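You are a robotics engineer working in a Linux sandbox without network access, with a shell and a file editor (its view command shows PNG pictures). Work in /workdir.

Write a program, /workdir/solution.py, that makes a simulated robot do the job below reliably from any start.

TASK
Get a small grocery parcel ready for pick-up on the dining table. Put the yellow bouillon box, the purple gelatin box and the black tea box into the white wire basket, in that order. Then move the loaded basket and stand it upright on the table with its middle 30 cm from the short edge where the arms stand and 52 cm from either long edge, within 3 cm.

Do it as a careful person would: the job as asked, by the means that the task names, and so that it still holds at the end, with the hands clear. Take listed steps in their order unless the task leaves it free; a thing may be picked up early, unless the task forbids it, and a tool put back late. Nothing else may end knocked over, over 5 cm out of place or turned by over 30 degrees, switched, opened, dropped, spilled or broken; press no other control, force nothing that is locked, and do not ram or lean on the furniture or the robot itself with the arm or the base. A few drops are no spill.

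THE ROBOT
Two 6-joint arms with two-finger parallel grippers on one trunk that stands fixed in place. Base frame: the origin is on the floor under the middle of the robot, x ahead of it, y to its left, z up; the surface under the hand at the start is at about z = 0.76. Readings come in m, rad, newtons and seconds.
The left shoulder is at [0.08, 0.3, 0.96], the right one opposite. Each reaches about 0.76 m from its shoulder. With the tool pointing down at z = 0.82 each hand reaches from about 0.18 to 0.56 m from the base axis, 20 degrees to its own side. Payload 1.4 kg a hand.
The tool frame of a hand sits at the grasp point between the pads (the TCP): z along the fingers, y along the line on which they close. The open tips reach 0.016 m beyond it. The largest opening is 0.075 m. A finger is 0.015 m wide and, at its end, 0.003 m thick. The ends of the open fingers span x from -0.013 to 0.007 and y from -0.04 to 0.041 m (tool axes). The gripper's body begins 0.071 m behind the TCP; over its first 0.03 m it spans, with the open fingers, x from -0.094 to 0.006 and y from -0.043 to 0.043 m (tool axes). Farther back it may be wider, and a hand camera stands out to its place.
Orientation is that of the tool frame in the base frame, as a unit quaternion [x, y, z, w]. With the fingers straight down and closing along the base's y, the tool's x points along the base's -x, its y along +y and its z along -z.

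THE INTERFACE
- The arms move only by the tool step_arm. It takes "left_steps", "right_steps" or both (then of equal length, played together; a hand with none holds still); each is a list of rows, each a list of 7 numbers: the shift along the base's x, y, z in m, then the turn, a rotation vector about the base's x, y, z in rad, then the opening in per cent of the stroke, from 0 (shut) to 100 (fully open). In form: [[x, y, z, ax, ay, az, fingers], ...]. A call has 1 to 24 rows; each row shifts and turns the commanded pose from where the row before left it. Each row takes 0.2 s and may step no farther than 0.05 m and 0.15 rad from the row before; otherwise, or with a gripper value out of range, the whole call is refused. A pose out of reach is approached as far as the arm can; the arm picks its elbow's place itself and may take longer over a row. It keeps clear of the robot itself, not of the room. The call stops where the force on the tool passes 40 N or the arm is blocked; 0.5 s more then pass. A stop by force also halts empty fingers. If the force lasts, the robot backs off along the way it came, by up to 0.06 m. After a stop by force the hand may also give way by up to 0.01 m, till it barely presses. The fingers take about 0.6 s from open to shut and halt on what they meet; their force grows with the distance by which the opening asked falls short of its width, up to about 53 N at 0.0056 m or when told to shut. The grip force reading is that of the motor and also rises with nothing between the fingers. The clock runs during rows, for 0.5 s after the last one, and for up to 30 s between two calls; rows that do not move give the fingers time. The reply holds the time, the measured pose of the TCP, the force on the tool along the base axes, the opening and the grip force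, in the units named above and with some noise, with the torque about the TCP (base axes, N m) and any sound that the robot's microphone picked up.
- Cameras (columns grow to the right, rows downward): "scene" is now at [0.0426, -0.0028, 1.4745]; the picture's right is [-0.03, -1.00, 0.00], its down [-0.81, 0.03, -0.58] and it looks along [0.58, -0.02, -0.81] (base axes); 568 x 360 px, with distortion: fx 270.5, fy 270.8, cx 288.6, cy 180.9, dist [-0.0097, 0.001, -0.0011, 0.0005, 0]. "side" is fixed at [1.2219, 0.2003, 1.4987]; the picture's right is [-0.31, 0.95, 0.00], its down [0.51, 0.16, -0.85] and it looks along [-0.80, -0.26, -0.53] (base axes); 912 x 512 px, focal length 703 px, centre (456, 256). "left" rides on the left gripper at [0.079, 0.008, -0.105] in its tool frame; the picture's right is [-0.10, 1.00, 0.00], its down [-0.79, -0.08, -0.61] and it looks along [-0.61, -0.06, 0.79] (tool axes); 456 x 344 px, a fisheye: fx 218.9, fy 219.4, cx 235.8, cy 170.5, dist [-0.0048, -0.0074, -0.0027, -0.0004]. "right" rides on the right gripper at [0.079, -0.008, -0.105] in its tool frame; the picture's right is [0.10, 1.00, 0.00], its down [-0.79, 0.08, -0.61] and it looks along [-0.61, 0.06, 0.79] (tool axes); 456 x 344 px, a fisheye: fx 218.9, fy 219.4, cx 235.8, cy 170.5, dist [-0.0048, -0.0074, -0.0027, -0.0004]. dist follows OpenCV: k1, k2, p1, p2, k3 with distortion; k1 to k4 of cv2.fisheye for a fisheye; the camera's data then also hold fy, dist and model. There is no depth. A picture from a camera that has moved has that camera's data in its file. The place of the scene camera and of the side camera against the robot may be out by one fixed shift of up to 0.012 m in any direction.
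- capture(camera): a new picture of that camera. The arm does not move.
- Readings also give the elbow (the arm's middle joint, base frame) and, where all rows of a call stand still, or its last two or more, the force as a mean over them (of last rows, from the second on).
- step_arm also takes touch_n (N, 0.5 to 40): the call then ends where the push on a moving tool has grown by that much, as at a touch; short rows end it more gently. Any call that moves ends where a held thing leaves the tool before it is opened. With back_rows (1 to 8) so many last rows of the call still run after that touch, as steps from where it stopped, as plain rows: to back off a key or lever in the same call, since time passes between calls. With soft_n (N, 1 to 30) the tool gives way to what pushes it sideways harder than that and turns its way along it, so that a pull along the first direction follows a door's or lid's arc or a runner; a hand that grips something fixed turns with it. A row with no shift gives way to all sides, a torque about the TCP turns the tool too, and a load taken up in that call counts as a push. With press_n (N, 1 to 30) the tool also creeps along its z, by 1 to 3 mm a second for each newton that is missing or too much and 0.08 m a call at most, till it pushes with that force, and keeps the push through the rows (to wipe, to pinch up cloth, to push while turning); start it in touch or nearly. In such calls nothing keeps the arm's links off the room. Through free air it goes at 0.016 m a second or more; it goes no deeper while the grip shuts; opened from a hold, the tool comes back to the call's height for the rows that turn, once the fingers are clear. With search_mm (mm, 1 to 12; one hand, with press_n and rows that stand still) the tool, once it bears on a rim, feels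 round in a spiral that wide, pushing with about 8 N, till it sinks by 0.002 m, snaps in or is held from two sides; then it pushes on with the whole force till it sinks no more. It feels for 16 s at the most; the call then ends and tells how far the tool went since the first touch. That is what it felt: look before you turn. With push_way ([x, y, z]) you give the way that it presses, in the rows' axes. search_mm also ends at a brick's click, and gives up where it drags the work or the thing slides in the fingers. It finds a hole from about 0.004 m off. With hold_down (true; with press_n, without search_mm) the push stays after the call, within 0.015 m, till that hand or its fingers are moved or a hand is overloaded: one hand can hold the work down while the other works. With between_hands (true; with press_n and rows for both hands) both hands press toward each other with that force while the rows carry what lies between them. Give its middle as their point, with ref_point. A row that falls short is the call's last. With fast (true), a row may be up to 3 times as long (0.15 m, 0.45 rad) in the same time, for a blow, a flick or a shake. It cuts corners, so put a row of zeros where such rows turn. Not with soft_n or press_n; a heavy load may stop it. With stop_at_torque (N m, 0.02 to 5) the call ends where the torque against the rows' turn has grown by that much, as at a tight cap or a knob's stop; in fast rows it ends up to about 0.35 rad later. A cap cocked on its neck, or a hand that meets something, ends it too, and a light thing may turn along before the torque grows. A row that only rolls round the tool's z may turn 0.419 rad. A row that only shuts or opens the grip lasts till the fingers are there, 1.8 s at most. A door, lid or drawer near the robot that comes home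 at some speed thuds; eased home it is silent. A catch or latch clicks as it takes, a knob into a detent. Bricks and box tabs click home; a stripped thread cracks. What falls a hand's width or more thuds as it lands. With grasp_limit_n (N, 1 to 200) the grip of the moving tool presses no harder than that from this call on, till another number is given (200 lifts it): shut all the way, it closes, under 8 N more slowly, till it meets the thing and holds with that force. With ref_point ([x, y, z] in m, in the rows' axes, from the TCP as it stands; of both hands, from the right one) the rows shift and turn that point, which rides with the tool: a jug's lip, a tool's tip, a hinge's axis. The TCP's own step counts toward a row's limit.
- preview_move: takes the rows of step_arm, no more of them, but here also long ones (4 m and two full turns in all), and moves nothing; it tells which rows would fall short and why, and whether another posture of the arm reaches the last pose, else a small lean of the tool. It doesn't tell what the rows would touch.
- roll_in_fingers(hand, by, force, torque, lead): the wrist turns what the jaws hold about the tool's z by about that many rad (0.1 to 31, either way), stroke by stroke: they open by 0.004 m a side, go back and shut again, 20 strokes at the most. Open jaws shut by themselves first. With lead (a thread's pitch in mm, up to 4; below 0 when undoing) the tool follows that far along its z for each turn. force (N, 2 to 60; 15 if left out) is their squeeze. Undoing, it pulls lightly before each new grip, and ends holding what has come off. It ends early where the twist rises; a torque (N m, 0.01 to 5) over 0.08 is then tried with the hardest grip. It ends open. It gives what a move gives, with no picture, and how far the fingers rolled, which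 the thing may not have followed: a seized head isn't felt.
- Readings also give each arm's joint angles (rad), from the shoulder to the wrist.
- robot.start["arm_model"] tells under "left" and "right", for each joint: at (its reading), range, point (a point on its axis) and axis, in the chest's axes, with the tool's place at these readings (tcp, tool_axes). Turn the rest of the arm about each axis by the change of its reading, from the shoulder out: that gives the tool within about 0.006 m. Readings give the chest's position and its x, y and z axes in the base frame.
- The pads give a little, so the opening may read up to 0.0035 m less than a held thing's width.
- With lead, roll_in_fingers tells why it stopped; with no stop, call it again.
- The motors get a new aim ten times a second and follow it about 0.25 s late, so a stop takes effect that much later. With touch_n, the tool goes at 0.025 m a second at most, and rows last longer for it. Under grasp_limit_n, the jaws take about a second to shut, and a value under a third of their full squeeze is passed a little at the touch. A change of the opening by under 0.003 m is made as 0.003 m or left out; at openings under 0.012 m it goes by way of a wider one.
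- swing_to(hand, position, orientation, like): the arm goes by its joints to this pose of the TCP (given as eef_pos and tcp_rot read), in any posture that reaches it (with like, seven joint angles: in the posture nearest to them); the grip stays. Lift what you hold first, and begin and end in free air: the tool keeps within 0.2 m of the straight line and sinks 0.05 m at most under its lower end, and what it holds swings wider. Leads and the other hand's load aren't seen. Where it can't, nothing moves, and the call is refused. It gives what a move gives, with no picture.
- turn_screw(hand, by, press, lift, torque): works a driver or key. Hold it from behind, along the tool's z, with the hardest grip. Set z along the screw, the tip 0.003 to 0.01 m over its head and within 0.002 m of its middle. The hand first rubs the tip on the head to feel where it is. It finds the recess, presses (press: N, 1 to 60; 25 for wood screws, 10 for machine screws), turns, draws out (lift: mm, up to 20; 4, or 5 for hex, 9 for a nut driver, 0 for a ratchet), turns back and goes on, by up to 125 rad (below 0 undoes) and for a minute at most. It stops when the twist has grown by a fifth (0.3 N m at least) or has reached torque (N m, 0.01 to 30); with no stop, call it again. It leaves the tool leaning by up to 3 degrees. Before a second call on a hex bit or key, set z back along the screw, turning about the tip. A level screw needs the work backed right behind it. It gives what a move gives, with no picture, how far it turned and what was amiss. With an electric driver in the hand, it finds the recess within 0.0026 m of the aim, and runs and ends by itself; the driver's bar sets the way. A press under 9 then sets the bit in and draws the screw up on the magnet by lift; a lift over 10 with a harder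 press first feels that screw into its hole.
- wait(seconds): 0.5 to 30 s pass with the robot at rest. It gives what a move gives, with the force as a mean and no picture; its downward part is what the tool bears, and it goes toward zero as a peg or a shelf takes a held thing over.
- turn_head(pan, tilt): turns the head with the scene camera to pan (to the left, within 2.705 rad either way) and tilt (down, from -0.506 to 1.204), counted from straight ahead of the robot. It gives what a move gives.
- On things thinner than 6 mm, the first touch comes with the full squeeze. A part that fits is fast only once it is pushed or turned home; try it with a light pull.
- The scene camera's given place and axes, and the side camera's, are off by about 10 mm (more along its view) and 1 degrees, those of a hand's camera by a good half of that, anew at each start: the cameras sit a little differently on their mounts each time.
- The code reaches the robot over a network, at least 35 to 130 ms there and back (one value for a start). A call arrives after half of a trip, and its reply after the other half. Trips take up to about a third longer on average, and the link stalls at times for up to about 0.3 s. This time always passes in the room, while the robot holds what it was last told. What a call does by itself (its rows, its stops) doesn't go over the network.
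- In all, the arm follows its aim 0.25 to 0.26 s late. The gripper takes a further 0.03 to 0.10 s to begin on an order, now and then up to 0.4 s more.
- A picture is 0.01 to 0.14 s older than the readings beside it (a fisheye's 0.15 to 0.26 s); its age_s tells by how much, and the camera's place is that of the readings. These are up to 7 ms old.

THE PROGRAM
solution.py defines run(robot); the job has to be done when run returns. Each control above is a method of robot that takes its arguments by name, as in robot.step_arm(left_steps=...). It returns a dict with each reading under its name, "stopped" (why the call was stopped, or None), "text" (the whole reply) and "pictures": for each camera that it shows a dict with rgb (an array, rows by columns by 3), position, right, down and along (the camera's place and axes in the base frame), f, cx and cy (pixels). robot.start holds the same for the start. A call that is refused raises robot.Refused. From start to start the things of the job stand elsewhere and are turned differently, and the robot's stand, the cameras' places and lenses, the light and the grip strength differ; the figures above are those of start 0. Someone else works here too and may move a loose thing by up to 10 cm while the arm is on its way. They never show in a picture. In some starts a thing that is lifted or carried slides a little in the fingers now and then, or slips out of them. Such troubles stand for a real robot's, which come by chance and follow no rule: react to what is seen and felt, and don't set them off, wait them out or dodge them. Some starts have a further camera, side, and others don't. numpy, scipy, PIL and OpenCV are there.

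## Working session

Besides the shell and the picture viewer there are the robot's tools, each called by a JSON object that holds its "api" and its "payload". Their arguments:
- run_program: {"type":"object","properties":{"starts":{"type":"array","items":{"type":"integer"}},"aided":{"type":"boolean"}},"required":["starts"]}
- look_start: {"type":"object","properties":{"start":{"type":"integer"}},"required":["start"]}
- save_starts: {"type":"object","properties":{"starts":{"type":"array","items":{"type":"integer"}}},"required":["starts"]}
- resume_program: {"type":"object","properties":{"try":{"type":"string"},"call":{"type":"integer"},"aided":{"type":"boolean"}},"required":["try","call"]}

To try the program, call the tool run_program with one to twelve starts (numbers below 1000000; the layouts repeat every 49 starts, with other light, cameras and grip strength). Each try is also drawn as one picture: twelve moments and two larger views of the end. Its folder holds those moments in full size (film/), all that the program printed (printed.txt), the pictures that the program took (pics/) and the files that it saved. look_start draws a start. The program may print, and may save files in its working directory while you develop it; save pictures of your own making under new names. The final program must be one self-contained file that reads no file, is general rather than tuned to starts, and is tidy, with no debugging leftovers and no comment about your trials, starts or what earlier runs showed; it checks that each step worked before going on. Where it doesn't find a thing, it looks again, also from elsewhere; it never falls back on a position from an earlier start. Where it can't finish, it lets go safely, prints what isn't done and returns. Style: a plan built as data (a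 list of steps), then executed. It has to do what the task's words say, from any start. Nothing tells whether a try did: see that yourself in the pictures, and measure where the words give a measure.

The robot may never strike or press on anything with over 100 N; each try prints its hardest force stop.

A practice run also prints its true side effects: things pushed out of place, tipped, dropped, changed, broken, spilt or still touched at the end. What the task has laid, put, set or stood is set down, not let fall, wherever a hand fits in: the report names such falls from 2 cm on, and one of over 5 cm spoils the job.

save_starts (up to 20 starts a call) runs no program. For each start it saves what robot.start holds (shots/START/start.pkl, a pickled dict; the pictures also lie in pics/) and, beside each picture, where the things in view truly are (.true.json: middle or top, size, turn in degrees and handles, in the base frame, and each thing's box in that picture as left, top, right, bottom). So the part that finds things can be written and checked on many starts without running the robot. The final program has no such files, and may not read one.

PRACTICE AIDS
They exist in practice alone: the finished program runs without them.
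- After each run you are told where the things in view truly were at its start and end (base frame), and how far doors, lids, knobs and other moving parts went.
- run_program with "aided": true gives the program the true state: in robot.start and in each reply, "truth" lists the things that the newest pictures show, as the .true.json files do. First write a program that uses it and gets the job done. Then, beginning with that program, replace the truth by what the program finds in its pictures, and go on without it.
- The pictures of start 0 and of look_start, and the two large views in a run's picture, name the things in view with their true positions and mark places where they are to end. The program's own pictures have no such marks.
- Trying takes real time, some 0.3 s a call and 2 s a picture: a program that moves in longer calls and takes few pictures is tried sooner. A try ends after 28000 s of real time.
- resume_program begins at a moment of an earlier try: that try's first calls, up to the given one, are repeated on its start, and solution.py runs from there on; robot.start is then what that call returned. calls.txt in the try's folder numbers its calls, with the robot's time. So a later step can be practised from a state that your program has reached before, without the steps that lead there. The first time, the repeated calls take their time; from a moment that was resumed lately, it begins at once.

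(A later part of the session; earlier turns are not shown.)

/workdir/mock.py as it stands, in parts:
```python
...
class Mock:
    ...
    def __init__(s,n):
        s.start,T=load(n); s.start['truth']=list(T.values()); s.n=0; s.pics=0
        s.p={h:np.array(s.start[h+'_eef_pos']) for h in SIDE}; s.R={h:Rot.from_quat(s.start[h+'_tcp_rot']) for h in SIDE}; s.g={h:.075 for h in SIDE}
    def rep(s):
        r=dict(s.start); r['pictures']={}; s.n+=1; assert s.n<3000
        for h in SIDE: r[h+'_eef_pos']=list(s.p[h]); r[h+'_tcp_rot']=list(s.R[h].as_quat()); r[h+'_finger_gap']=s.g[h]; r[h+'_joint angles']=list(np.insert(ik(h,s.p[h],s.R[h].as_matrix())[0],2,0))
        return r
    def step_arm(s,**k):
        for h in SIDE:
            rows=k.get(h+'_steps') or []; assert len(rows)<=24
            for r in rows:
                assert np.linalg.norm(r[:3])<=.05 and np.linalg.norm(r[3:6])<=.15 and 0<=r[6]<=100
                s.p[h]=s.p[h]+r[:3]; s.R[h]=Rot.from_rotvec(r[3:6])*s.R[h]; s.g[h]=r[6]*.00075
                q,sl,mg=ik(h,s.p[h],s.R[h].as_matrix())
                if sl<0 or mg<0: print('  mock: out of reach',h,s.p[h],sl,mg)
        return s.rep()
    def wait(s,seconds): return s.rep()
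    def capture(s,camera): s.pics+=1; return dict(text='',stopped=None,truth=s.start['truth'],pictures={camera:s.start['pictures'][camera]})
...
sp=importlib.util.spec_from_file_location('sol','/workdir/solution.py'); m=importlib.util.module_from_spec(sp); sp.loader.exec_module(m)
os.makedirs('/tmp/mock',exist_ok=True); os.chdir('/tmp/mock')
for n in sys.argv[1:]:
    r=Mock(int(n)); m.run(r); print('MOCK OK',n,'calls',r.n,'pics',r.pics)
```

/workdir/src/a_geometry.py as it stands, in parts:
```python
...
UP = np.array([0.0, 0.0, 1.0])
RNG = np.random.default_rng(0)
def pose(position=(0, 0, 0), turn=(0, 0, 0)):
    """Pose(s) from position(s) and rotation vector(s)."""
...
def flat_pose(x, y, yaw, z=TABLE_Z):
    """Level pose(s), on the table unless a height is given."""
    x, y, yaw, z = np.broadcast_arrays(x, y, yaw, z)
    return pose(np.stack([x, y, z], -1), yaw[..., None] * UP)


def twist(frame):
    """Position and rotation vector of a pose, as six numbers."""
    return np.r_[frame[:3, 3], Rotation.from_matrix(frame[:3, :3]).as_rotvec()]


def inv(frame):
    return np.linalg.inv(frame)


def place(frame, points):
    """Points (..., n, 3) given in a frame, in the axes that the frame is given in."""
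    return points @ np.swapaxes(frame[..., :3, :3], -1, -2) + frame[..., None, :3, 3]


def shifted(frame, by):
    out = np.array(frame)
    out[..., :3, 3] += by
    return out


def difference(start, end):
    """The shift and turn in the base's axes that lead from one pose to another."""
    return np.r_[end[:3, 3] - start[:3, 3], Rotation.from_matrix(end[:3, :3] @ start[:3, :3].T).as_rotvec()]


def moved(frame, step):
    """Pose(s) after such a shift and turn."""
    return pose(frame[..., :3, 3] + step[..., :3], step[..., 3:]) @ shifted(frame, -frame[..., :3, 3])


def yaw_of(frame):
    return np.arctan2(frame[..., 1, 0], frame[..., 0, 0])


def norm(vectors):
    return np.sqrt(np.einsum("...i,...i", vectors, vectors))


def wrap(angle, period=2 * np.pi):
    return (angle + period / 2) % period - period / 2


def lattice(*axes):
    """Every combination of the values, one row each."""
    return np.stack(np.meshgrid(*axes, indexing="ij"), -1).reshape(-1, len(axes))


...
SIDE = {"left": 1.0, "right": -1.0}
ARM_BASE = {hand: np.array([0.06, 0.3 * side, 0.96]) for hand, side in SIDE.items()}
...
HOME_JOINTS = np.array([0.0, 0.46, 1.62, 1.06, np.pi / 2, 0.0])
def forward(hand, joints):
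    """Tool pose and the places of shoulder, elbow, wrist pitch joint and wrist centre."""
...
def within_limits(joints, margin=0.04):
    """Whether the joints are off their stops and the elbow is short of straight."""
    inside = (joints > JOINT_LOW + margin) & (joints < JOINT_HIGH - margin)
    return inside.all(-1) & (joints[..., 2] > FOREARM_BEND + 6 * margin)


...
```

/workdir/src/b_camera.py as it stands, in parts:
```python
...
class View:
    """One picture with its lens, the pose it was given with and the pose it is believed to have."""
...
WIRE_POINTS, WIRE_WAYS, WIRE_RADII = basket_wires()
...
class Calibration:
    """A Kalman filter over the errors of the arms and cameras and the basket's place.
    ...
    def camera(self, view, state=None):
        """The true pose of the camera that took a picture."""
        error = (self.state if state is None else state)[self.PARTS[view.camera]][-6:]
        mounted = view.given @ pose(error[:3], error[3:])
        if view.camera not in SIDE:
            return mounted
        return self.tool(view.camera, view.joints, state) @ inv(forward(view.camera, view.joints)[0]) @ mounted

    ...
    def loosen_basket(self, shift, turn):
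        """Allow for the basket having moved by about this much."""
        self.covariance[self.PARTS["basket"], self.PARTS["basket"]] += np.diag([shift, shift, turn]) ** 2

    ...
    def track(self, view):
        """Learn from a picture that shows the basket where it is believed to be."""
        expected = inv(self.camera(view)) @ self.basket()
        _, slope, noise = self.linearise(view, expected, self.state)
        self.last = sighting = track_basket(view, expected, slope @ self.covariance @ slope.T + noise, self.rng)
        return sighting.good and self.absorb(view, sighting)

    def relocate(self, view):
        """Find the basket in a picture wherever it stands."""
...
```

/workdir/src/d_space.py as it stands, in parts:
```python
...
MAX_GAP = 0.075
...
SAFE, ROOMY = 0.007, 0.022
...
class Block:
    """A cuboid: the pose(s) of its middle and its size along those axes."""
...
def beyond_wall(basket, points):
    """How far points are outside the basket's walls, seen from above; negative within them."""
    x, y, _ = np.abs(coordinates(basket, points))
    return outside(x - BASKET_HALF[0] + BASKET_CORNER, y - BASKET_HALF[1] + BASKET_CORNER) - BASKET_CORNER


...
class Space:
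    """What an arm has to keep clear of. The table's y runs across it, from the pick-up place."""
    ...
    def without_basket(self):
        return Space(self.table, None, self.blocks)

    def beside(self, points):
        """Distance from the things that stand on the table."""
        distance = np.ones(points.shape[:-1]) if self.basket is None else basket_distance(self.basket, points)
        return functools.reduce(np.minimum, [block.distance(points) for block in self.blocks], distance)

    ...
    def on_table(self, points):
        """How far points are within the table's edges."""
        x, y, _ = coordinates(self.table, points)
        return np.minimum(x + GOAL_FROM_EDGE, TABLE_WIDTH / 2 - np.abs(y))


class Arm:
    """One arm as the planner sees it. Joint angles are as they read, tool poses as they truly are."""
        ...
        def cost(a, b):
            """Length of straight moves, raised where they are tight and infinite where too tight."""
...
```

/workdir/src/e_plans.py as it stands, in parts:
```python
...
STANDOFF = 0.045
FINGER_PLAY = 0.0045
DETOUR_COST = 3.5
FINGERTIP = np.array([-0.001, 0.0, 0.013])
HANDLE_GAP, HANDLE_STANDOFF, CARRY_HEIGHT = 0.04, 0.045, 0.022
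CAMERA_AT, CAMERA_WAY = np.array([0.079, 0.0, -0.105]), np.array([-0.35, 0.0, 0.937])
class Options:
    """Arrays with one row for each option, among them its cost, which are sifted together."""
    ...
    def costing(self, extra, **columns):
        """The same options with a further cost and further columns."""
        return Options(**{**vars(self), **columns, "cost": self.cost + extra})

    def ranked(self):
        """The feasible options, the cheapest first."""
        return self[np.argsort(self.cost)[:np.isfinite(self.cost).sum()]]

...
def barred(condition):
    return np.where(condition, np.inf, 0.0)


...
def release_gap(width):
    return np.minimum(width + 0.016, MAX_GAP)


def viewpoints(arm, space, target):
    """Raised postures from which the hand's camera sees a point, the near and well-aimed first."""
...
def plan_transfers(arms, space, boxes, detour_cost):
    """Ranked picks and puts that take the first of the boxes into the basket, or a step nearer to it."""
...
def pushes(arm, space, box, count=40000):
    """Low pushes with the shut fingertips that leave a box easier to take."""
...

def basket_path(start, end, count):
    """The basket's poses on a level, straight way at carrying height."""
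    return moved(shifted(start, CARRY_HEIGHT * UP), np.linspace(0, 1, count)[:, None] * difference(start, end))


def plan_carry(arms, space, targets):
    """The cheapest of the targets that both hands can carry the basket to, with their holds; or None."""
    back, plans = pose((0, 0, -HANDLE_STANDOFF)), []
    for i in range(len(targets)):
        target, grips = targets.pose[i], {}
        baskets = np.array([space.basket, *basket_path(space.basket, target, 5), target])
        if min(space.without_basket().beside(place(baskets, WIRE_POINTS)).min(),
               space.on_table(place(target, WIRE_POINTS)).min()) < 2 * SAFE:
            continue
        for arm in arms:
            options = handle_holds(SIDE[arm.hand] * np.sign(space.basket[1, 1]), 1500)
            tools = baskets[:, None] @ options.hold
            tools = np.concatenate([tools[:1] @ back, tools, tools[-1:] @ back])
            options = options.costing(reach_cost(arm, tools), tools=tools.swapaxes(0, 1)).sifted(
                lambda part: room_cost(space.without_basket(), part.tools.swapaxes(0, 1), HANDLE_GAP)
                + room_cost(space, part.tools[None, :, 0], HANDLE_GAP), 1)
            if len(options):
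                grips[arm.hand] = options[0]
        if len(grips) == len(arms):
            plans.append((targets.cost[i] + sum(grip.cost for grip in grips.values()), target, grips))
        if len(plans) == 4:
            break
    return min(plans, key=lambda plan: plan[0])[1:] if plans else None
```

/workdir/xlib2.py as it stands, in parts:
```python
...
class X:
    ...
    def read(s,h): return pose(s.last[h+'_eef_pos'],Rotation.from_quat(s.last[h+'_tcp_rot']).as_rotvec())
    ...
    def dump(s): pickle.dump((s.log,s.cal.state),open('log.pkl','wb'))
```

View /workdir/v/a6.png

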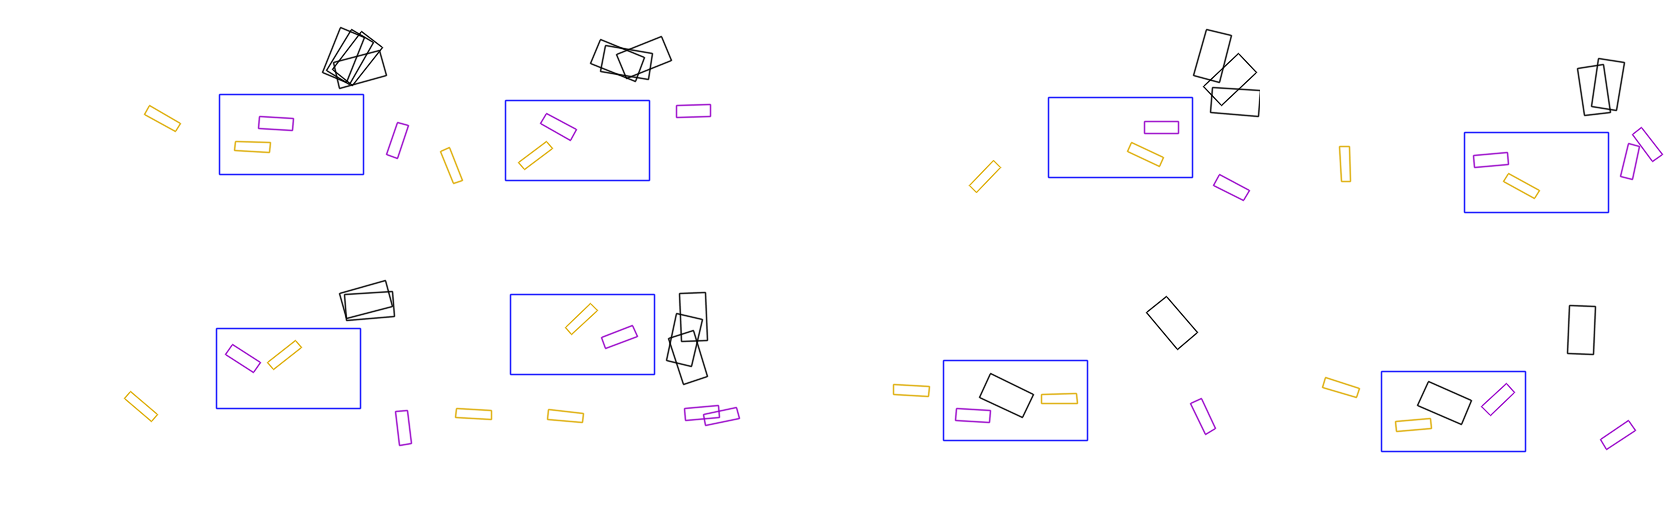

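```bash
cd /workdir; cat > src/f_rig.py <<'EOF'
# ---------------------------------------------------------------------------- moving

PARKED = np.array([-0.5, -0.35, 1.85, 1.3, np.pi / 2, 0.0])
FRICTION = np.radians([0.17, 0.42, 0.42, 0.33, 0.33, 0.28])
MAX_SAG = np.radians(1.3)


class Trouble(Exception):
    """Something did not go as planned."""


class Rig:
    """The robot with its latest readings. It commands a little beyond its aim, for friction and sag."""

    def __init__(self, robot):
        self.robot, self.reading = robot, robot.start
        self.calibration = Calibration()
        self.arms = {hand: Arm(hand, self.calibration) for hand in SIDE}
        self.opening = dict.fromkeys(SIDE, MAX_GAP)
        self.command, self.aim, self.lead, self.sag = {}, {}, {}, {}
        self.start_afresh(SIDE)

    def start_afresh(self, hands):
        """Take note that the commanded poses are the measured ones."""
        for hand in hands:
            turn = Rotation.from_quat(self.reading[f"{hand}_tcp_rot"]).as_rotvec()
            self.command[hand] = pose(self.reading[f"{hand}_eef_pos"], turn)
            self.aim[hand], self.lead[hand], self.sag[hand] = self.joints(hand), np.zeros(6), np.zeros(6)

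    def joints(self, hand):
        return np.delete(self.reading[f"{hand}_joint angles"], 2)

    def tool(self, hand):
        return self.arms[hand].tool(self.joints(hand))

    def gap(self, hand):
        return self.reading[f"{hand}_finger_gap"]

    def miss(self, hand):
        """How far the hand is from where it is meant to be."""
        return norm((self.tool(hand) - self.arms[hand].tool(self.aim[hand]))[:3, 3])

    def step_to(self, hand, joints):
        self.lead[hand] = np.clip(self.lead[hand] + 2 * (joints - self.aim[hand]), -FRICTION, FRICTION)
        before, self.aim[hand] = self.command[hand], joints
        self.command[hand] = forward(hand, joints + self.lead[hand] + self.sag[hand])[0]
        return difference(before, self.command[hand])

    def follow(self, paths, **options):
        """Take the hands through postures, one a row, and raise Trouble if the robot stops short."""
        steps = np.array([[self.step_to(hand, joints) for joints in [*path, path[-1]]] for hand, path in paths.items()])
        parts = np.maximum(norm(steps[..., :3]) / 0.048, norm(steps[..., 3:]) / 0.14).max(0).astype(int) + 1
        steps = np.repeat(steps / parts[:, None], parts, 1)
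        for first in range(0, parts.sum(), 24):
            rows = {f"{hand}_steps": [[*step, float(100 * self.opening[hand] / MAX_GAP)] for step in part.tolist()]
                    for hand, part in zip(paths, steps[:, first:first + 24])}
            self.reading = self.robot.step_arm(**rows, **options)
            if self.reading["stopped"]:
                self.start_afresh(paths)
                raise Trouble(self.reading["stopped"])

    def travel(self, hand, waypoints, pace=0.03):
        """Go through waypoints in joint space, at no more than this many m a row."""
        path, self.sag[hand] = [], np.zeros(6)
        for start, end in zip(waypoints, waypoints[1:]):
            tools = forward(hand, np.linspace(start, end, 11))[0]
            count = 10 * max(map(stride, tools, tools[1:])) / pace
            path += list(np.linspace(start, end, int(count) + 2)[1:])
        self.follow({hand: path})

    def trace(self, tools):
        """Take the hands through true tool poses, one a row."""
        paths = {hand: self.arms[hand].joints(poses) for hand, poses in tools.items()}
        if not all(within_limits(path, 0.0).all() for path in paths.values()):
            raise Trouble("the way is out of reach")
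        self.follow(paths)

    def glide(self, tools, pace=0.01):
        """Take each hand straight to its true pose."""
        starts = {hand: self.arms[hand].tool(self.aim[hand]) for hand in tools}
        count = int(max(stride(starts[hand], tools[hand]) for hand in tools) / pace) + 2
        self.trace({hand: between(starts[hand], tools[hand], count)[1:] for hand in tools})

    def trim(self, hands, tolerance=0.0015):
        """Make up for what is left of sag and friction."""
        for _ in range(3):
            if max(map(self.miss, hands)) < tolerance:
                return
            for hand in hands:
                miss = self.aim[hand] - self.joints(hand)
                self.lead[hand] += miss
                self.sag[hand] = np.clip(self.sag[hand] + 0.8 * miss, -MAX_SAG, MAX_SAG)
            self.follow({hand: [self.aim[hand]] for hand in hands})

    def fingers(self, hands, opening, **options):
        self.opening.update(dict.fromkeys(hands, opening))
        self.follow({hand: [self.aim[hand]] for hand in hands}, **options)

    def picture(self, camera):
        picture = self.robot.capture(camera=camera)["pictures"][camera]
        view = View(camera, picture, self.joints(camera) if camera in SIDE else None)
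        view.pose = self.calibration.camera(view)
        return view

EOF
python3 - <<'EOF'
p='/workdir/src/a_geometry.py'; s=open(p).read()
s=s.replace('''def yaw_of(''','''def between(start, end, count):
    """Poses on the straight way from one pose to another, both included."""
    return moved(start, np.linspace(0, 1, count)[:, None] * difference(start, end))


def stride(start, end):
    """The length of that way; a turn counts as the path of a point 0.3 m off its axis."""
    step = difference(start, end)
    return max(norm(step[:3]), 0.3 * norm(step[3:]))


def yaw_of(''')
open(p,'w').write(s)
p='/workdir/src/e_plans.py'; s=open(p).read()
a=s.index('def basket_path'); b=s.index('def plan_carry')
s=s[:a]+'''def basket_path(start, end, count):
    """The basket's poses on a level, straight way at carrying height."""
    return shifted(between(start, end, count), CARRY_HEIGHT * UP)


def hindrance(baskets, box):
    """How much a basket at these poses hinders: by standing far from the arms or in the way to a box."""
    base = min(ARM_BASE.values(), key=lambda base: norm(box.middle - base))
    way = box.middle + np.linspace(-0.25, 0.06, 8)[:, None] * (box.middle - base) / norm(box.middle - base)
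    return (norm(baskets[..., :2, 3] - HANDY_PLACE) + 0.1 * np.abs(wrap(yaw_of(baskets), np.pi))
            + 3 * np.maximum(0.11 - beyond_wall(baskets, way).min(-1), 0))


def handier_places(space, box):
    """Places where the basket would hinder clearly less, away from the pick-up place."""
    x, y, turn = RNG.uniform([0.4, -0.3, -0.3], [0.62, 0.3, 0.3], (1500, 3)).T
    baskets = flat_pose(x, y, yaw_of(space.basket) + turn)
    gain = hindrance(space.basket, box) - hindrance(baskets, box)
    at_goal = norm((baskets - space.table)[:, :2, 3]) < 0.08
    return Options(pose=baskets, cost=-40 * gain + barred((gain < 0.05) | at_goal)).ranked()


def pick_up_places(space):
    """The basket at the pick-up place, turned as little as may be, or failing that part of the way there."""
    share, turn = lattice([1, 0.6, 0.3], np.radians(np.arange(-60, 61, 15))).T
    middle = space.basket[:2, 3] + share[:, None] * (space.table - space.basket)[:2, 3]
    return Options(pose=flat_pose(*middle.T, yaw_of(space.basket) + turn), cost=np.abs(turn) + 40 * (1 - share)).ranked()


'''+s[b:]
s=s.replace("DETOUR_COST = 3.5\n","DETOUR_COST = 3.5\nHANDY_PLACE = np.array([0.45, 0.0])\n")
s=s.replace('''        if min(space.without_basket().beside(place(baskets, WIRE_POINTS)).min(),
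               space.on_table(place(target, WIRE_POINTS)).min()) < 2 * SAFE:
            continue
''','''        room = space.without_basket().beside(place(baskets, WIRE_POINTS)).min(-1)
        if room.min() < min(room[0] - 0.002, 2 * SAFE) or space.on_table(place(target, WIRE_POINTS)).min() < SAFE:
            continue
''')
open(p,'w').write(s)
EOF
cat > src/h_job.py <<'EOF'
# ---------------------------------------------------------------------------- the job

BOX_GRIP, HANDLE_GRIP = 16, 30
ATTEMPTS = 10


class Job:
    """The steps of the job. Each one looks, plans, acts and looks again until its end is reached."""

    def __init__(self, robot):
        self.rig = Rig(robot)
        self.world = World(self.rig)
        self.arms = list(self.rig.arms.values())

    def go(self, hand, joints, space=None, load=None):
        """Take an arm to a posture along a free route."""
        rig = self.rig
        gap = rig.opening[hand] if load is None else rig.gap(hand)
        for _ in range(3):
            route = rig.arms[hand].route(space or self.world.space(), rig.aim[hand], joints, gap, load)
            if route is not None:
                return rig.travel(hand, route)
        raise Trouble(f"there is no free way for the {hand} arm")

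    def hover(self, hand, tool, space=None, load=None):
        """Take a hand to a true pose along a free route."""
        joints = self.rig.arms[hand].joints(tool)
        if not within_limits(joints, 0.01):
            raise Trouble(f"a pose is out of the {hand} arm's reach")
        self.go(hand, joints, space, load)
        self.rig.trim([hand])

    def park(self, hands=SIDE):
        for hand in hands:
            if norm(self.rig.aim[hand] - PARKED) > 0.01:
                self.go(hand, PARKED)

    def look_at(self, hand, point):
        """Look at a point with a hand's camera, from above everything on the table."""
        self.park(set(SIDE) - {hand})
        views = viewpoints(self.rig.arms[hand], self.world.space(), point)
        if len(views):
            self.go(hand, views.costing(0.7 * norm(views.joints - HOME_JOINTS)).ranked().joints[0])
            self.world.look(hand)

    def survey(self):
        self.park()
        self.world.look("scene")

    def calibrate(self):
        rig = self.rig
        rig.glide({hand: shifted(rig.tool(hand), (0.965 - rig.tool(hand)[2, 3]) * UP) for hand in SIDE}, 0.03)
        for hand in SIDE:
            rig.travel(hand, [rig.aim[hand], PARKED], 0.04)
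        if not rig.calibration.relocate(rig.picture("scene")):
            raise Trouble("no basket")
        self.world.look("scene")
        for hand in SIDE:
            views = viewpoints(rig.arms[hand], self.world.space(), rig.calibration.basket()[:3, 3] + 0.08 * UP)
            joints = views.joints[rig.arms[hand].tool(views.joints)[:, 2, 3] > 1.0]
            chosen = [joints[norm(joints - PARKED).argmin()]]
            for _ in range(6):
                chosen.append(joints[norm(joints[:, None] - np.array(chosen)).min(1).argmax()])
            while chosen:
                nearest = chosen.pop(norm(np.array(chosen) - rig.aim[hand]).argmin())
                rig.travel(hand, [rig.aim[hand], nearest], 0.04)
                rig.calibration.track(rig.picture(hand))
            rig.travel(hand, [rig.aim[hand], PARKED], 0.04)

    def pack(self, name):
        world, detour_cost = self.world, DETOUR_COST
        for _ in range(ATTEMPTS):
            try:
                self.survey()
                if world.is_packed(name):
                    return
                self.look_at(min(SIDE, key=lambda hand: norm(world.boxes[name].middle - ARM_BASE[hand])),
                             world.boxes[name].middle)
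                detour_cost += self.advance(name, detour_cost)
            except Trouble as trouble:
                print(f"{name}: {trouble}")
                self.let_go()
        raise Trouble(f"the {name} is not in the basket")

    def advance(self, name, detour_cost):
        """Do the most useful thing toward getting a box into the basket."""
        world = self.world
        waiting = [name] + [other for other in world.boxes if other != name and not world.is_packed(other)]
        box = world.boxes[name]
        ways = plan_transfers(self.arms, world.space(*waiting), [world.boxes[each] for each in waiting], detour_cost)
        if not len(ways) or ways.cost[0] > 4 + 2 * len(waiting):
            space = world.space(*filter(world.is_packed, world.boxes))
            carry = plan_carry(self.arms, space, handier_places(space, box))
            if carry:
                note("shift", ways.cost[:1], carry[0][:2, 3])
                self.carry(*carry)
                return 0
        if len(ways):
            self.transfer(name, ways[0])
            return 5 * ways.detour[0]
        options = [pushes(arm, world.space(name), box) for arm in self.arms]
        if not any(map(len, options)):
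            raise Trouble("it cannot be taken where it is")
        number = np.argmin([each.cost.min(initial=np.inf) for each in options])
        self.push(self.arms[number].hand, name, options[number][0])
        return 0

    def confirm(self, hand, name, expected):
        """Look once more from close by; the small shift and turn of the box since the plan was made."""
        basket = self.world.basket
        self.world.look(hand)
        found = self.world.boxes[name]
        if stride(basket, self.world.basket) > 0.012 or stride(expected.pose, found.pose) > 0.025:
            raise Trouble("things are not where they were")
        return found.pose @ inv(expected.pose)

    def transfer(self, name, way):
        rig, world, hand = self.rig, self.world, self.arms[way.arm].hand
        box = world.boxes[name]
        note("transfer", name, hand, way)
        self.park(set(SIDE) - {hand})
        rig.fingers([hand], way.gap)
        self.hover(hand, shifted(way.pick, STANDOFF * UP))
        pick = self.confirm(hand, name, box) @ way.pick
        rig.glide({hand: shifted(pick, STANDOFF * UP)})
        rig.glide({hand: pick})
        rig.trim([hand])
        note("down", rig.miss(hand))
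        if rig.miss(hand) > 0.008:
            raise Trouble("the fingers did not get down beside it")
        rig.fingers([hand], 0.0, grasp_limit_n=BOX_GRIP)
        if abs(rig.gap(hand) - way.width) > 0.006:
            raise Trouble("the fingers did not close on it")
        rig.glide({hand: shifted(pick, STANDOFF * UP)})
        load = world.held(hand, name, Block(inv(way.hold), box.size))
        self.hover(hand, shifted(way.put, STANDOFF * UP), world.space(name), load)
        load = world.held(hand, name, load)
        rig.glide({hand: shifted(way.put, -0.002 * UP)})
        note("set", rig.miss(hand))
        rig.fingers([hand], release_gap(way.width))
        world.boxes[name] = Block(way.spot, box.size)
        rig.glide({hand: shifted(way.put, STANDOFF * UP)})
        world.look(hand)
        note("put", name, way.spot)

    def push(self, hand, name, way):
        rig = self.rig
        box = self.world.boxes[name]
        self.park(set(SIDE) - {hand})
        rig.fingers([hand], 0.0, grasp_limit_n=BOX_GRIP)
        self.hover(hand, way.tools[0])
        above, start, touch, *_, end = self.confirm(hand, name, box) @ way.tools
        rig.glide({hand: start})
        rig.trim([hand])
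        rig.glide({hand: touch}, 0.006)
        rig.glide({hand: end}, 0.006)
        self.world.boxes[name] = Block(way.boxes[-1], box.size)
        self.world.look(hand)
        note("push", name, box.pose, way.boxes[-1], way.tools)
        self.retreat(hand, shifted(end, (touch - end)[:3, 3] * 0.02 / stride(touch, end)))
        self.world.look(hand)

    def retreat(self, hand, tool):
        self.rig.glide({hand: tool})

    def carry(self, target, grips):
        rig, world = self.rig, self.world
        start, back = world.basket, pose((0, 0, -HANDLE_STANDOFF))
        self.park()
        rig.fingers(SIDE, HANDLE_GAP)
        for hand in SIDE:
            self.hover(hand, start @ grips[hand].hold @ back)
            world.look(hand)
        if stride(start, world.basket) > 0.015:
            raise Trouble("the basket is not where it was")
        start = world.basket
        rig.glide({hand: start @ grips[hand].hold @ back for hand in SIDE})
        rig.glide({hand: start @ grips[hand].hold for hand in SIDE})
        rig.trim(SIDE)
        rig.fingers(SIDE, 0.0, grasp_limit_n=HANDLE_GRIP)
        note("handles", [rig.gap(hand) for hand in SIDE], [float(grips[hand].cost) for hand in SIDE])
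        if not all(0.003 < rig.gap(hand) < 0.016 for hand in SIDE):
            raise Trouble("the fingers did not close on the handles")
        path = basket_path(start, target, int(stride(start, target) / 0.01) + 2)
        rig.glide({hand: path[0] @ grips[hand].hold for hand in SIDE}, 0.005)
        rig.trim(SIDE, 0.004)
        rig.trace({hand: path @ grips[hand].hold for hand in SIDE})
        world.look("scene")
        rig.glide({hand: shifted(target, -0.003 * UP) @ grips[hand].hold for hand in SIDE}, 0.004)
        rig.trim(SIDE, 0.004)
        rig.fingers(SIDE, HANDLE_GAP)
        world.carried(target)
        rig.glide({hand: target @ grips[hand].hold @ back for hand in SIDE})
        note("carried", target)

    def deliver(self):
        world = self.world
        for _ in range(ATTEMPTS):
            try:
                self.survey()
                if norm((world.basket - world.table)[:2, 3]) < 0.012:
                    return
                space = world.space(*filter(world.is_packed, world.boxes))
                carry = plan_carry(self.arms, space, pick_up_places(space))
                if not carry:
                    raise Trouble("its handles are out of reach")
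                self.carry(*carry)
            except Trouble as trouble:
                print(f"basket: {trouble}")
                self.let_go()
        raise Trouble("the basket is not at the pick-up place")

    def let_go(self):
        rig = self.rig
        for hand in SIDE:
            self.world.look(hand)
            if rig.opening[hand] == 0:
                rig.fingers([hand], min(rig.gap(hand) + 0.03, MAX_GAP))

EOF
cat > aid1.py <<'EOF'
import pickle
NAMES=['bouillon box','box of gelatin','box of black tea']
SPY=[None]
class Spy:
    def __init__(s,robot): s.r=robot; s.start=robot.start; s.log=[('start',None,robot.start)]; s.T={t['name']:t for t in robot.start.get('truth',[])}; s.Refused=robot.Refused; SPY[0]=s
    def __getattr__(s,name):
        def f(**k):
            r=getattr(s.r,name)(**k); s.log.append((name,k,r))
            for t in r.get('truth',[]): s.T[t['name']]=t
            for l in r['text'].split('\n'):
                if 'heard' in l or 'reach' in l: print('  !',len(s.log)-1,l[:120])
            return r
        return f
def xy(T): return f'({T[0,3]:.3f},{T[1,3]:.3f},{np.degrees(yaw_of(T)):.0f})'
def tr(n): t=SPY[0].T[n]; return f"({t['centre'][0]},{t['centre'][1]},{t['yaw']:.0f}) z{t['centre'][2]} t{t.get('tilt')}"
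def note(kind,*a):
    i=len(SPY[0].log)-1
    if kind=='transfer': w=a[2]; print(i,a[0][-7:],a[1],f"c{w.cost:.1f}{'T' if w.detour else ''} tilt {np.degrees(np.arccos(-w.put[2,2])):.0f} askew",np.degrees(twist(inv(w.hold)@w.approach)[3:]).round(),end=' ')
    elif kind in('down','set'): print(kind,round(a[0]*1000,1),end=' ')
    elif kind=='put': print('put',xy(a[1]),tr(a[0]))
    elif kind=='push': print(i,'push',xy(a[1]),'->',xy(a[2]),tr(a[0]),'len %.3f'%stride(a[3][2],a[3][-1]))
    elif kind=='carried': print(i,'carried',xy(a[0]),tr('freezer basket'))
    else: print(i,kind,*[np.round(x,3) for x in a])
EOF
cat > aid2.py <<'EOF'
class Fallen(Exception): pass
class World:
    def __init__(s,rig):
        s.rig=rig; s.boxes={}; s.table=flat_pose(.62,-.02,0); s.moving=None; s.seen={}
    @property
    def basket(s): return s.rig.calibration.basket()
    def space(s,*without): return Space(s.table,s.basket,[b for n,b in s.boxes.items() if n not in without])
    def is_packed(s,n): return beyond_wall(s.basket,s.boxes[n].middle[None])[0]<0
    def carried(s,target):
        c=s.rig.calibration; c.state[36:]=target[0,3],target[1,3],yaw_of(target); c.loosen_basket(.008,.02)
    def look(s,cam):
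        v=s.rig.picture(cam); c=s.rig.calibration; T=SPY[0].T; c.loosen_basket(.001,.003); b=T['freezer basket']
        if np.hypot(*(s.basket[:2,3]-b['centre'][:2]))>(.04 if not s.boxes else .008) and b['centre'][2]<.847 and s.boxes and np.sum(c.state[:6]**2)>0:
            print(len(SPY[0].log)-1,'BASKET',xy(s.basket),tr('freezer basket')); s.carried(flat_pose(*b['centre'][:2],np.radians(b['yaw'])+np.pi*np.round((c.state[38]-np.radians(b['yaw']))/np.pi)))
        if s.boxes and b['centre'][2]<.847: c.track(v)
        t=T.get('dining table')
        if t: p=t.get('top') or t['centre']; s.table=flat_pose(p[0],p[1],np.radians(t['yaw']+90))@pose((-.72,0,0))
        for n in NAMES:
            t=T[n]; new=Block(flat_pose(*t['centre'][:2],np.radians(t['yaw']),t['centre'][2]),np.array(t['size']))
            if n in s.boxes and norm(new.middle-s.boxes[n].middle)>.012 and not s.is_packed(n): print(len(SPY[0].log)-1,'MOVED',n[-7:],xy(s.boxes[n].pose),tr(n))
            s.boxes[n]=new
            if t.get('tilt',0)>25 and not s.is_packed(n) and cam=='scene': raise Fallen(n+tr(n))
    def held(s,h,n,load):
        s.rig.picture(h); t=SPY[0].T[n]; got=np.linalg.inv(s.rig.tool(h))@np.r_[t['centre'],1]
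        print('held',((got[:3]-load.middle)*1000).round().astype(int),t.get('tilt'),end=' '); return load
def run(robot):
    job=Job(Spy(robot))
    try:
        job.calibrate()
        for n in NAMES: job.pack(n)
        job.deliver()
    except (Trouble,Fallen) as e: print('END',e); job.rig.picture('left'); job.rig.picture('right')
    finally: pickle.dump((SPY[0].log,job.rig.calibration.state),open('log.pkl','wb'))
EOF
sed -i 's/for h in SIDE: r\[h+._eef_pos.\]=list(s.p\[h\])/for h in SIDE: r[h+"_eef_pos"]=list(s.p[h])/' mock.py
python3 - <<'EOF'
p='/workdir/mock.py'; s=open(p).read()
a=s.index("    def step_arm"); b=s.index("    def wait")
s=s[:a]+'''    def tool(s,h): T=np.eye(4); T[:3,:3]=s.R[h].as_matrix(); T[:3,3]=s.p[h]; return T
    def step_arm(s,**k):
        for h in SIDE:
            rows=k.get(h+'_steps') or []; assert len(rows)<=24; json.dumps(rows)
            for r in rows:
                assert np.linalg.norm(r[:3])<=.05 and np.linalg.norm(r[3:6])<=.15 and 0<=r[6]<=100
                s.p[h]=s.p[h]+r[:3]; s.R[h]=Rot.from_rotvec(r[3:6])*s.R[h]; T=s.tool(h)
                if r[6]>0: s.g[h]=r[6]*.00075; s.held.pop(h,None)
                elif h not in s.held:
                    s.g[h]=0
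                    for t in s.start['truth']:
                        if 'centre' not in t: continue
                        c=np.array(t['centre']); d=np.linalg.norm(c-s.p[h]); B=np.eye(4); B[:3,3]=c; B[:3,:3]=Rot.from_euler('z',t['yaw'],degrees=True).as_matrix()
                        if 'box' in t['name'] and d<.06: s.g[h]=t['size'][1]; s.held[h]=t,np.linalg.inv(T)@B
                        if t['name']=='freezer basket' and s.p[h][2]>.9 and s.p[h][2]<.95 and d<.23: s.g[h]=.006; s.held[h]=t,np.linalg.inv(T)@B
                if h in s.held: t,G=s.held[h]; B=T@G; t['centre']=B[:3,3].round(3).tolist(); t['yaw']=np.degrees(np.arctan2(B[1,0],B[0,0]))
                q,sl,mg=ik(h,s.p[h],s.R[h].as_matrix())
                if sl<0 or mg<0: print('  mock: out of reach',h,s.p[h],sl,mg)
        return s.rep()
'''+s[b:]
s=s.replace("s.n=0; s.pics=0","s.n=0; s.pics=0; s.held={}; s.start['text']=''")
s=s.replace("os.chdir('/tmp/mock')","os.chdir('/tmp/mock')\nif os.environ.get('BLIND'): m.Calibration.track=lambda *a:True")
open(p,'w').write(s)
EOF
cat > build_aid.sh <<'EOF'
cd /workdir; cat src/a_geometry.py src/b_camera.py src/d_space.py src/e_plans.py src/f_rig.py > core.py; cat core.py src/h_job.py aid1.py aid2.py dog.py > solution.py
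EOF
sh build_aid.sh; BLIND=1 OMP_NUM_THREADS=1 timeout 130 python3 mock.py 10 48 6 2>&1 | cut -c1-220 | tail -40
```

```text
40 lon box left c5.8 tilt 8 askew [0. 0. 0.] down 2.3 held [0 0 2] 0 held [ 0 -1  3] 0 set 2.1 put (0.463,0.156,-2) (0.463,0.157,-2) z0.796 t0
68 gelatin right c2.6 tilt 9 askew [0. 0. 0.] down 2.7 held [ 2 -1  2] 0 held [ 2 -1  2] 0 set 1.6 put (0.492,-0.076,134) (0.493,-0.076,134) z0.798 t0
99 ack tea right c0.7 tilt 44 askew [ 0. -0. -0.] down 1.4 held [-1  0  0] 0 held [-2  1 -1] 0 set 5.7 put (0.484,0.050,-115) (0.482,0.049,-115) z0.798 t0
142 handles [0.006 0.006] [0.118 0.148]
154 carried (0.640,-0.020,-0) (0.645,-0.019,-0) z0.848 t0
MOCK OK 10 calls 115 pics 42
39 shift [43.882] [0.526 0.082]
57 handles [0.006 0.006] [0.195 0.283]
69 carried (0.526,0.082,3) (0.527,0.088,3) z0.843 t0
74 lon box left c7.7 tilt 22 askew [ 1.  0. -2.] down 2.2 held [-1  0  2] 0 held [0 1 2] 0 set 2.5 put (0.563,0.086,-134) (0.563,0.085,-136) z0.796 t0
102 gelatin left c6.1 tilt 56 askew [-12.  -0.  -8.] down 3.7 held [ 4 -2  0] 0 held [ 4 -2  0] 0 set 1.2 put (0.516,-0.026,90) (0.515,-0.024,76) z0.797 t0
134 shift [] [0.503 0.145]
152 handles [0.006 0.006] [0.078 0.023]
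164 carried (0.503,0.145,1) (0.503,0.15,1) z0.841 t0
169 ack tea right c0.7 tilt 48 askew [-0. -0. -0.] down 1.4 held [-1  0  0] 0 held [-1  0  0] 0 set 5.2 put (0.499,0.163,-105) (0.498,0.162,-105) z0.798 t0
213 handles [0.006 0.006] [0.29  0.311]
226 carried (0.690,-0.070,1) (0.696,-0.063,1) z0.845 t0
MOCK OK 48 calls 177 pics 52
39 lon box right c7.9 tilt 56 askew [10. -0. 15.] down 1.4 held [-2 -1  0] 0 held [-1 -2  0] 0 set 2.2 put (0.541,-0.156,68) (0.541,-0.155,85) z0.8 t0
69 gelatin right c5.4 tilt 9 askew [-0.  0. -0.] down 2.3 held [ 1 -1  2] 0 held [ 1 -1  2] 0 set 2.1 put (0.474,-0.157,-102) (0.474,-0.16,-102) z0.798 t0
98 shift [] [0.506 0.023]
112 handles [0.006 0.006] [0.048 0.119]
124 carried (0.506,0.023,-0) (0.517,0.027,-1) z0.845 t0
141 MOVED ack tea (0.713,-0.393,153) (0.751,-0.393,105) z0.797 t0
141 push (0.678,-0.378,105) -> (0.713,-0.393,153) (0.751,-0.393,105) z0.797 t0 len 0.081
143 MOVED ack tea (0.751,-0.393,105) (0.73,-0.391,105) z0.803 t0
145 MOVED ack tea (0.730,-0.391,105) (0.219,-0.362,154) z1.002 t0
148 MOVED ack tea (0.219,-0.362,154) (0.229,-0.34,-118) z0.98 t0
box of black tea: it cannot be taken where it is
box of black tea: it cannot be taken where it is
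box of black tea: it cannot be taken where it is
box of black tea: it cannot be taken where it is
box of black tea: it cannot be taken where it is
box of black tea: it cannot be taken where it is
box of black tea: it cannot be taken where it is
box of black tea: it cannot be taken where it is
END the box of black tea is not in the basket
MOCK OK 6 calls 120 pics 73
```

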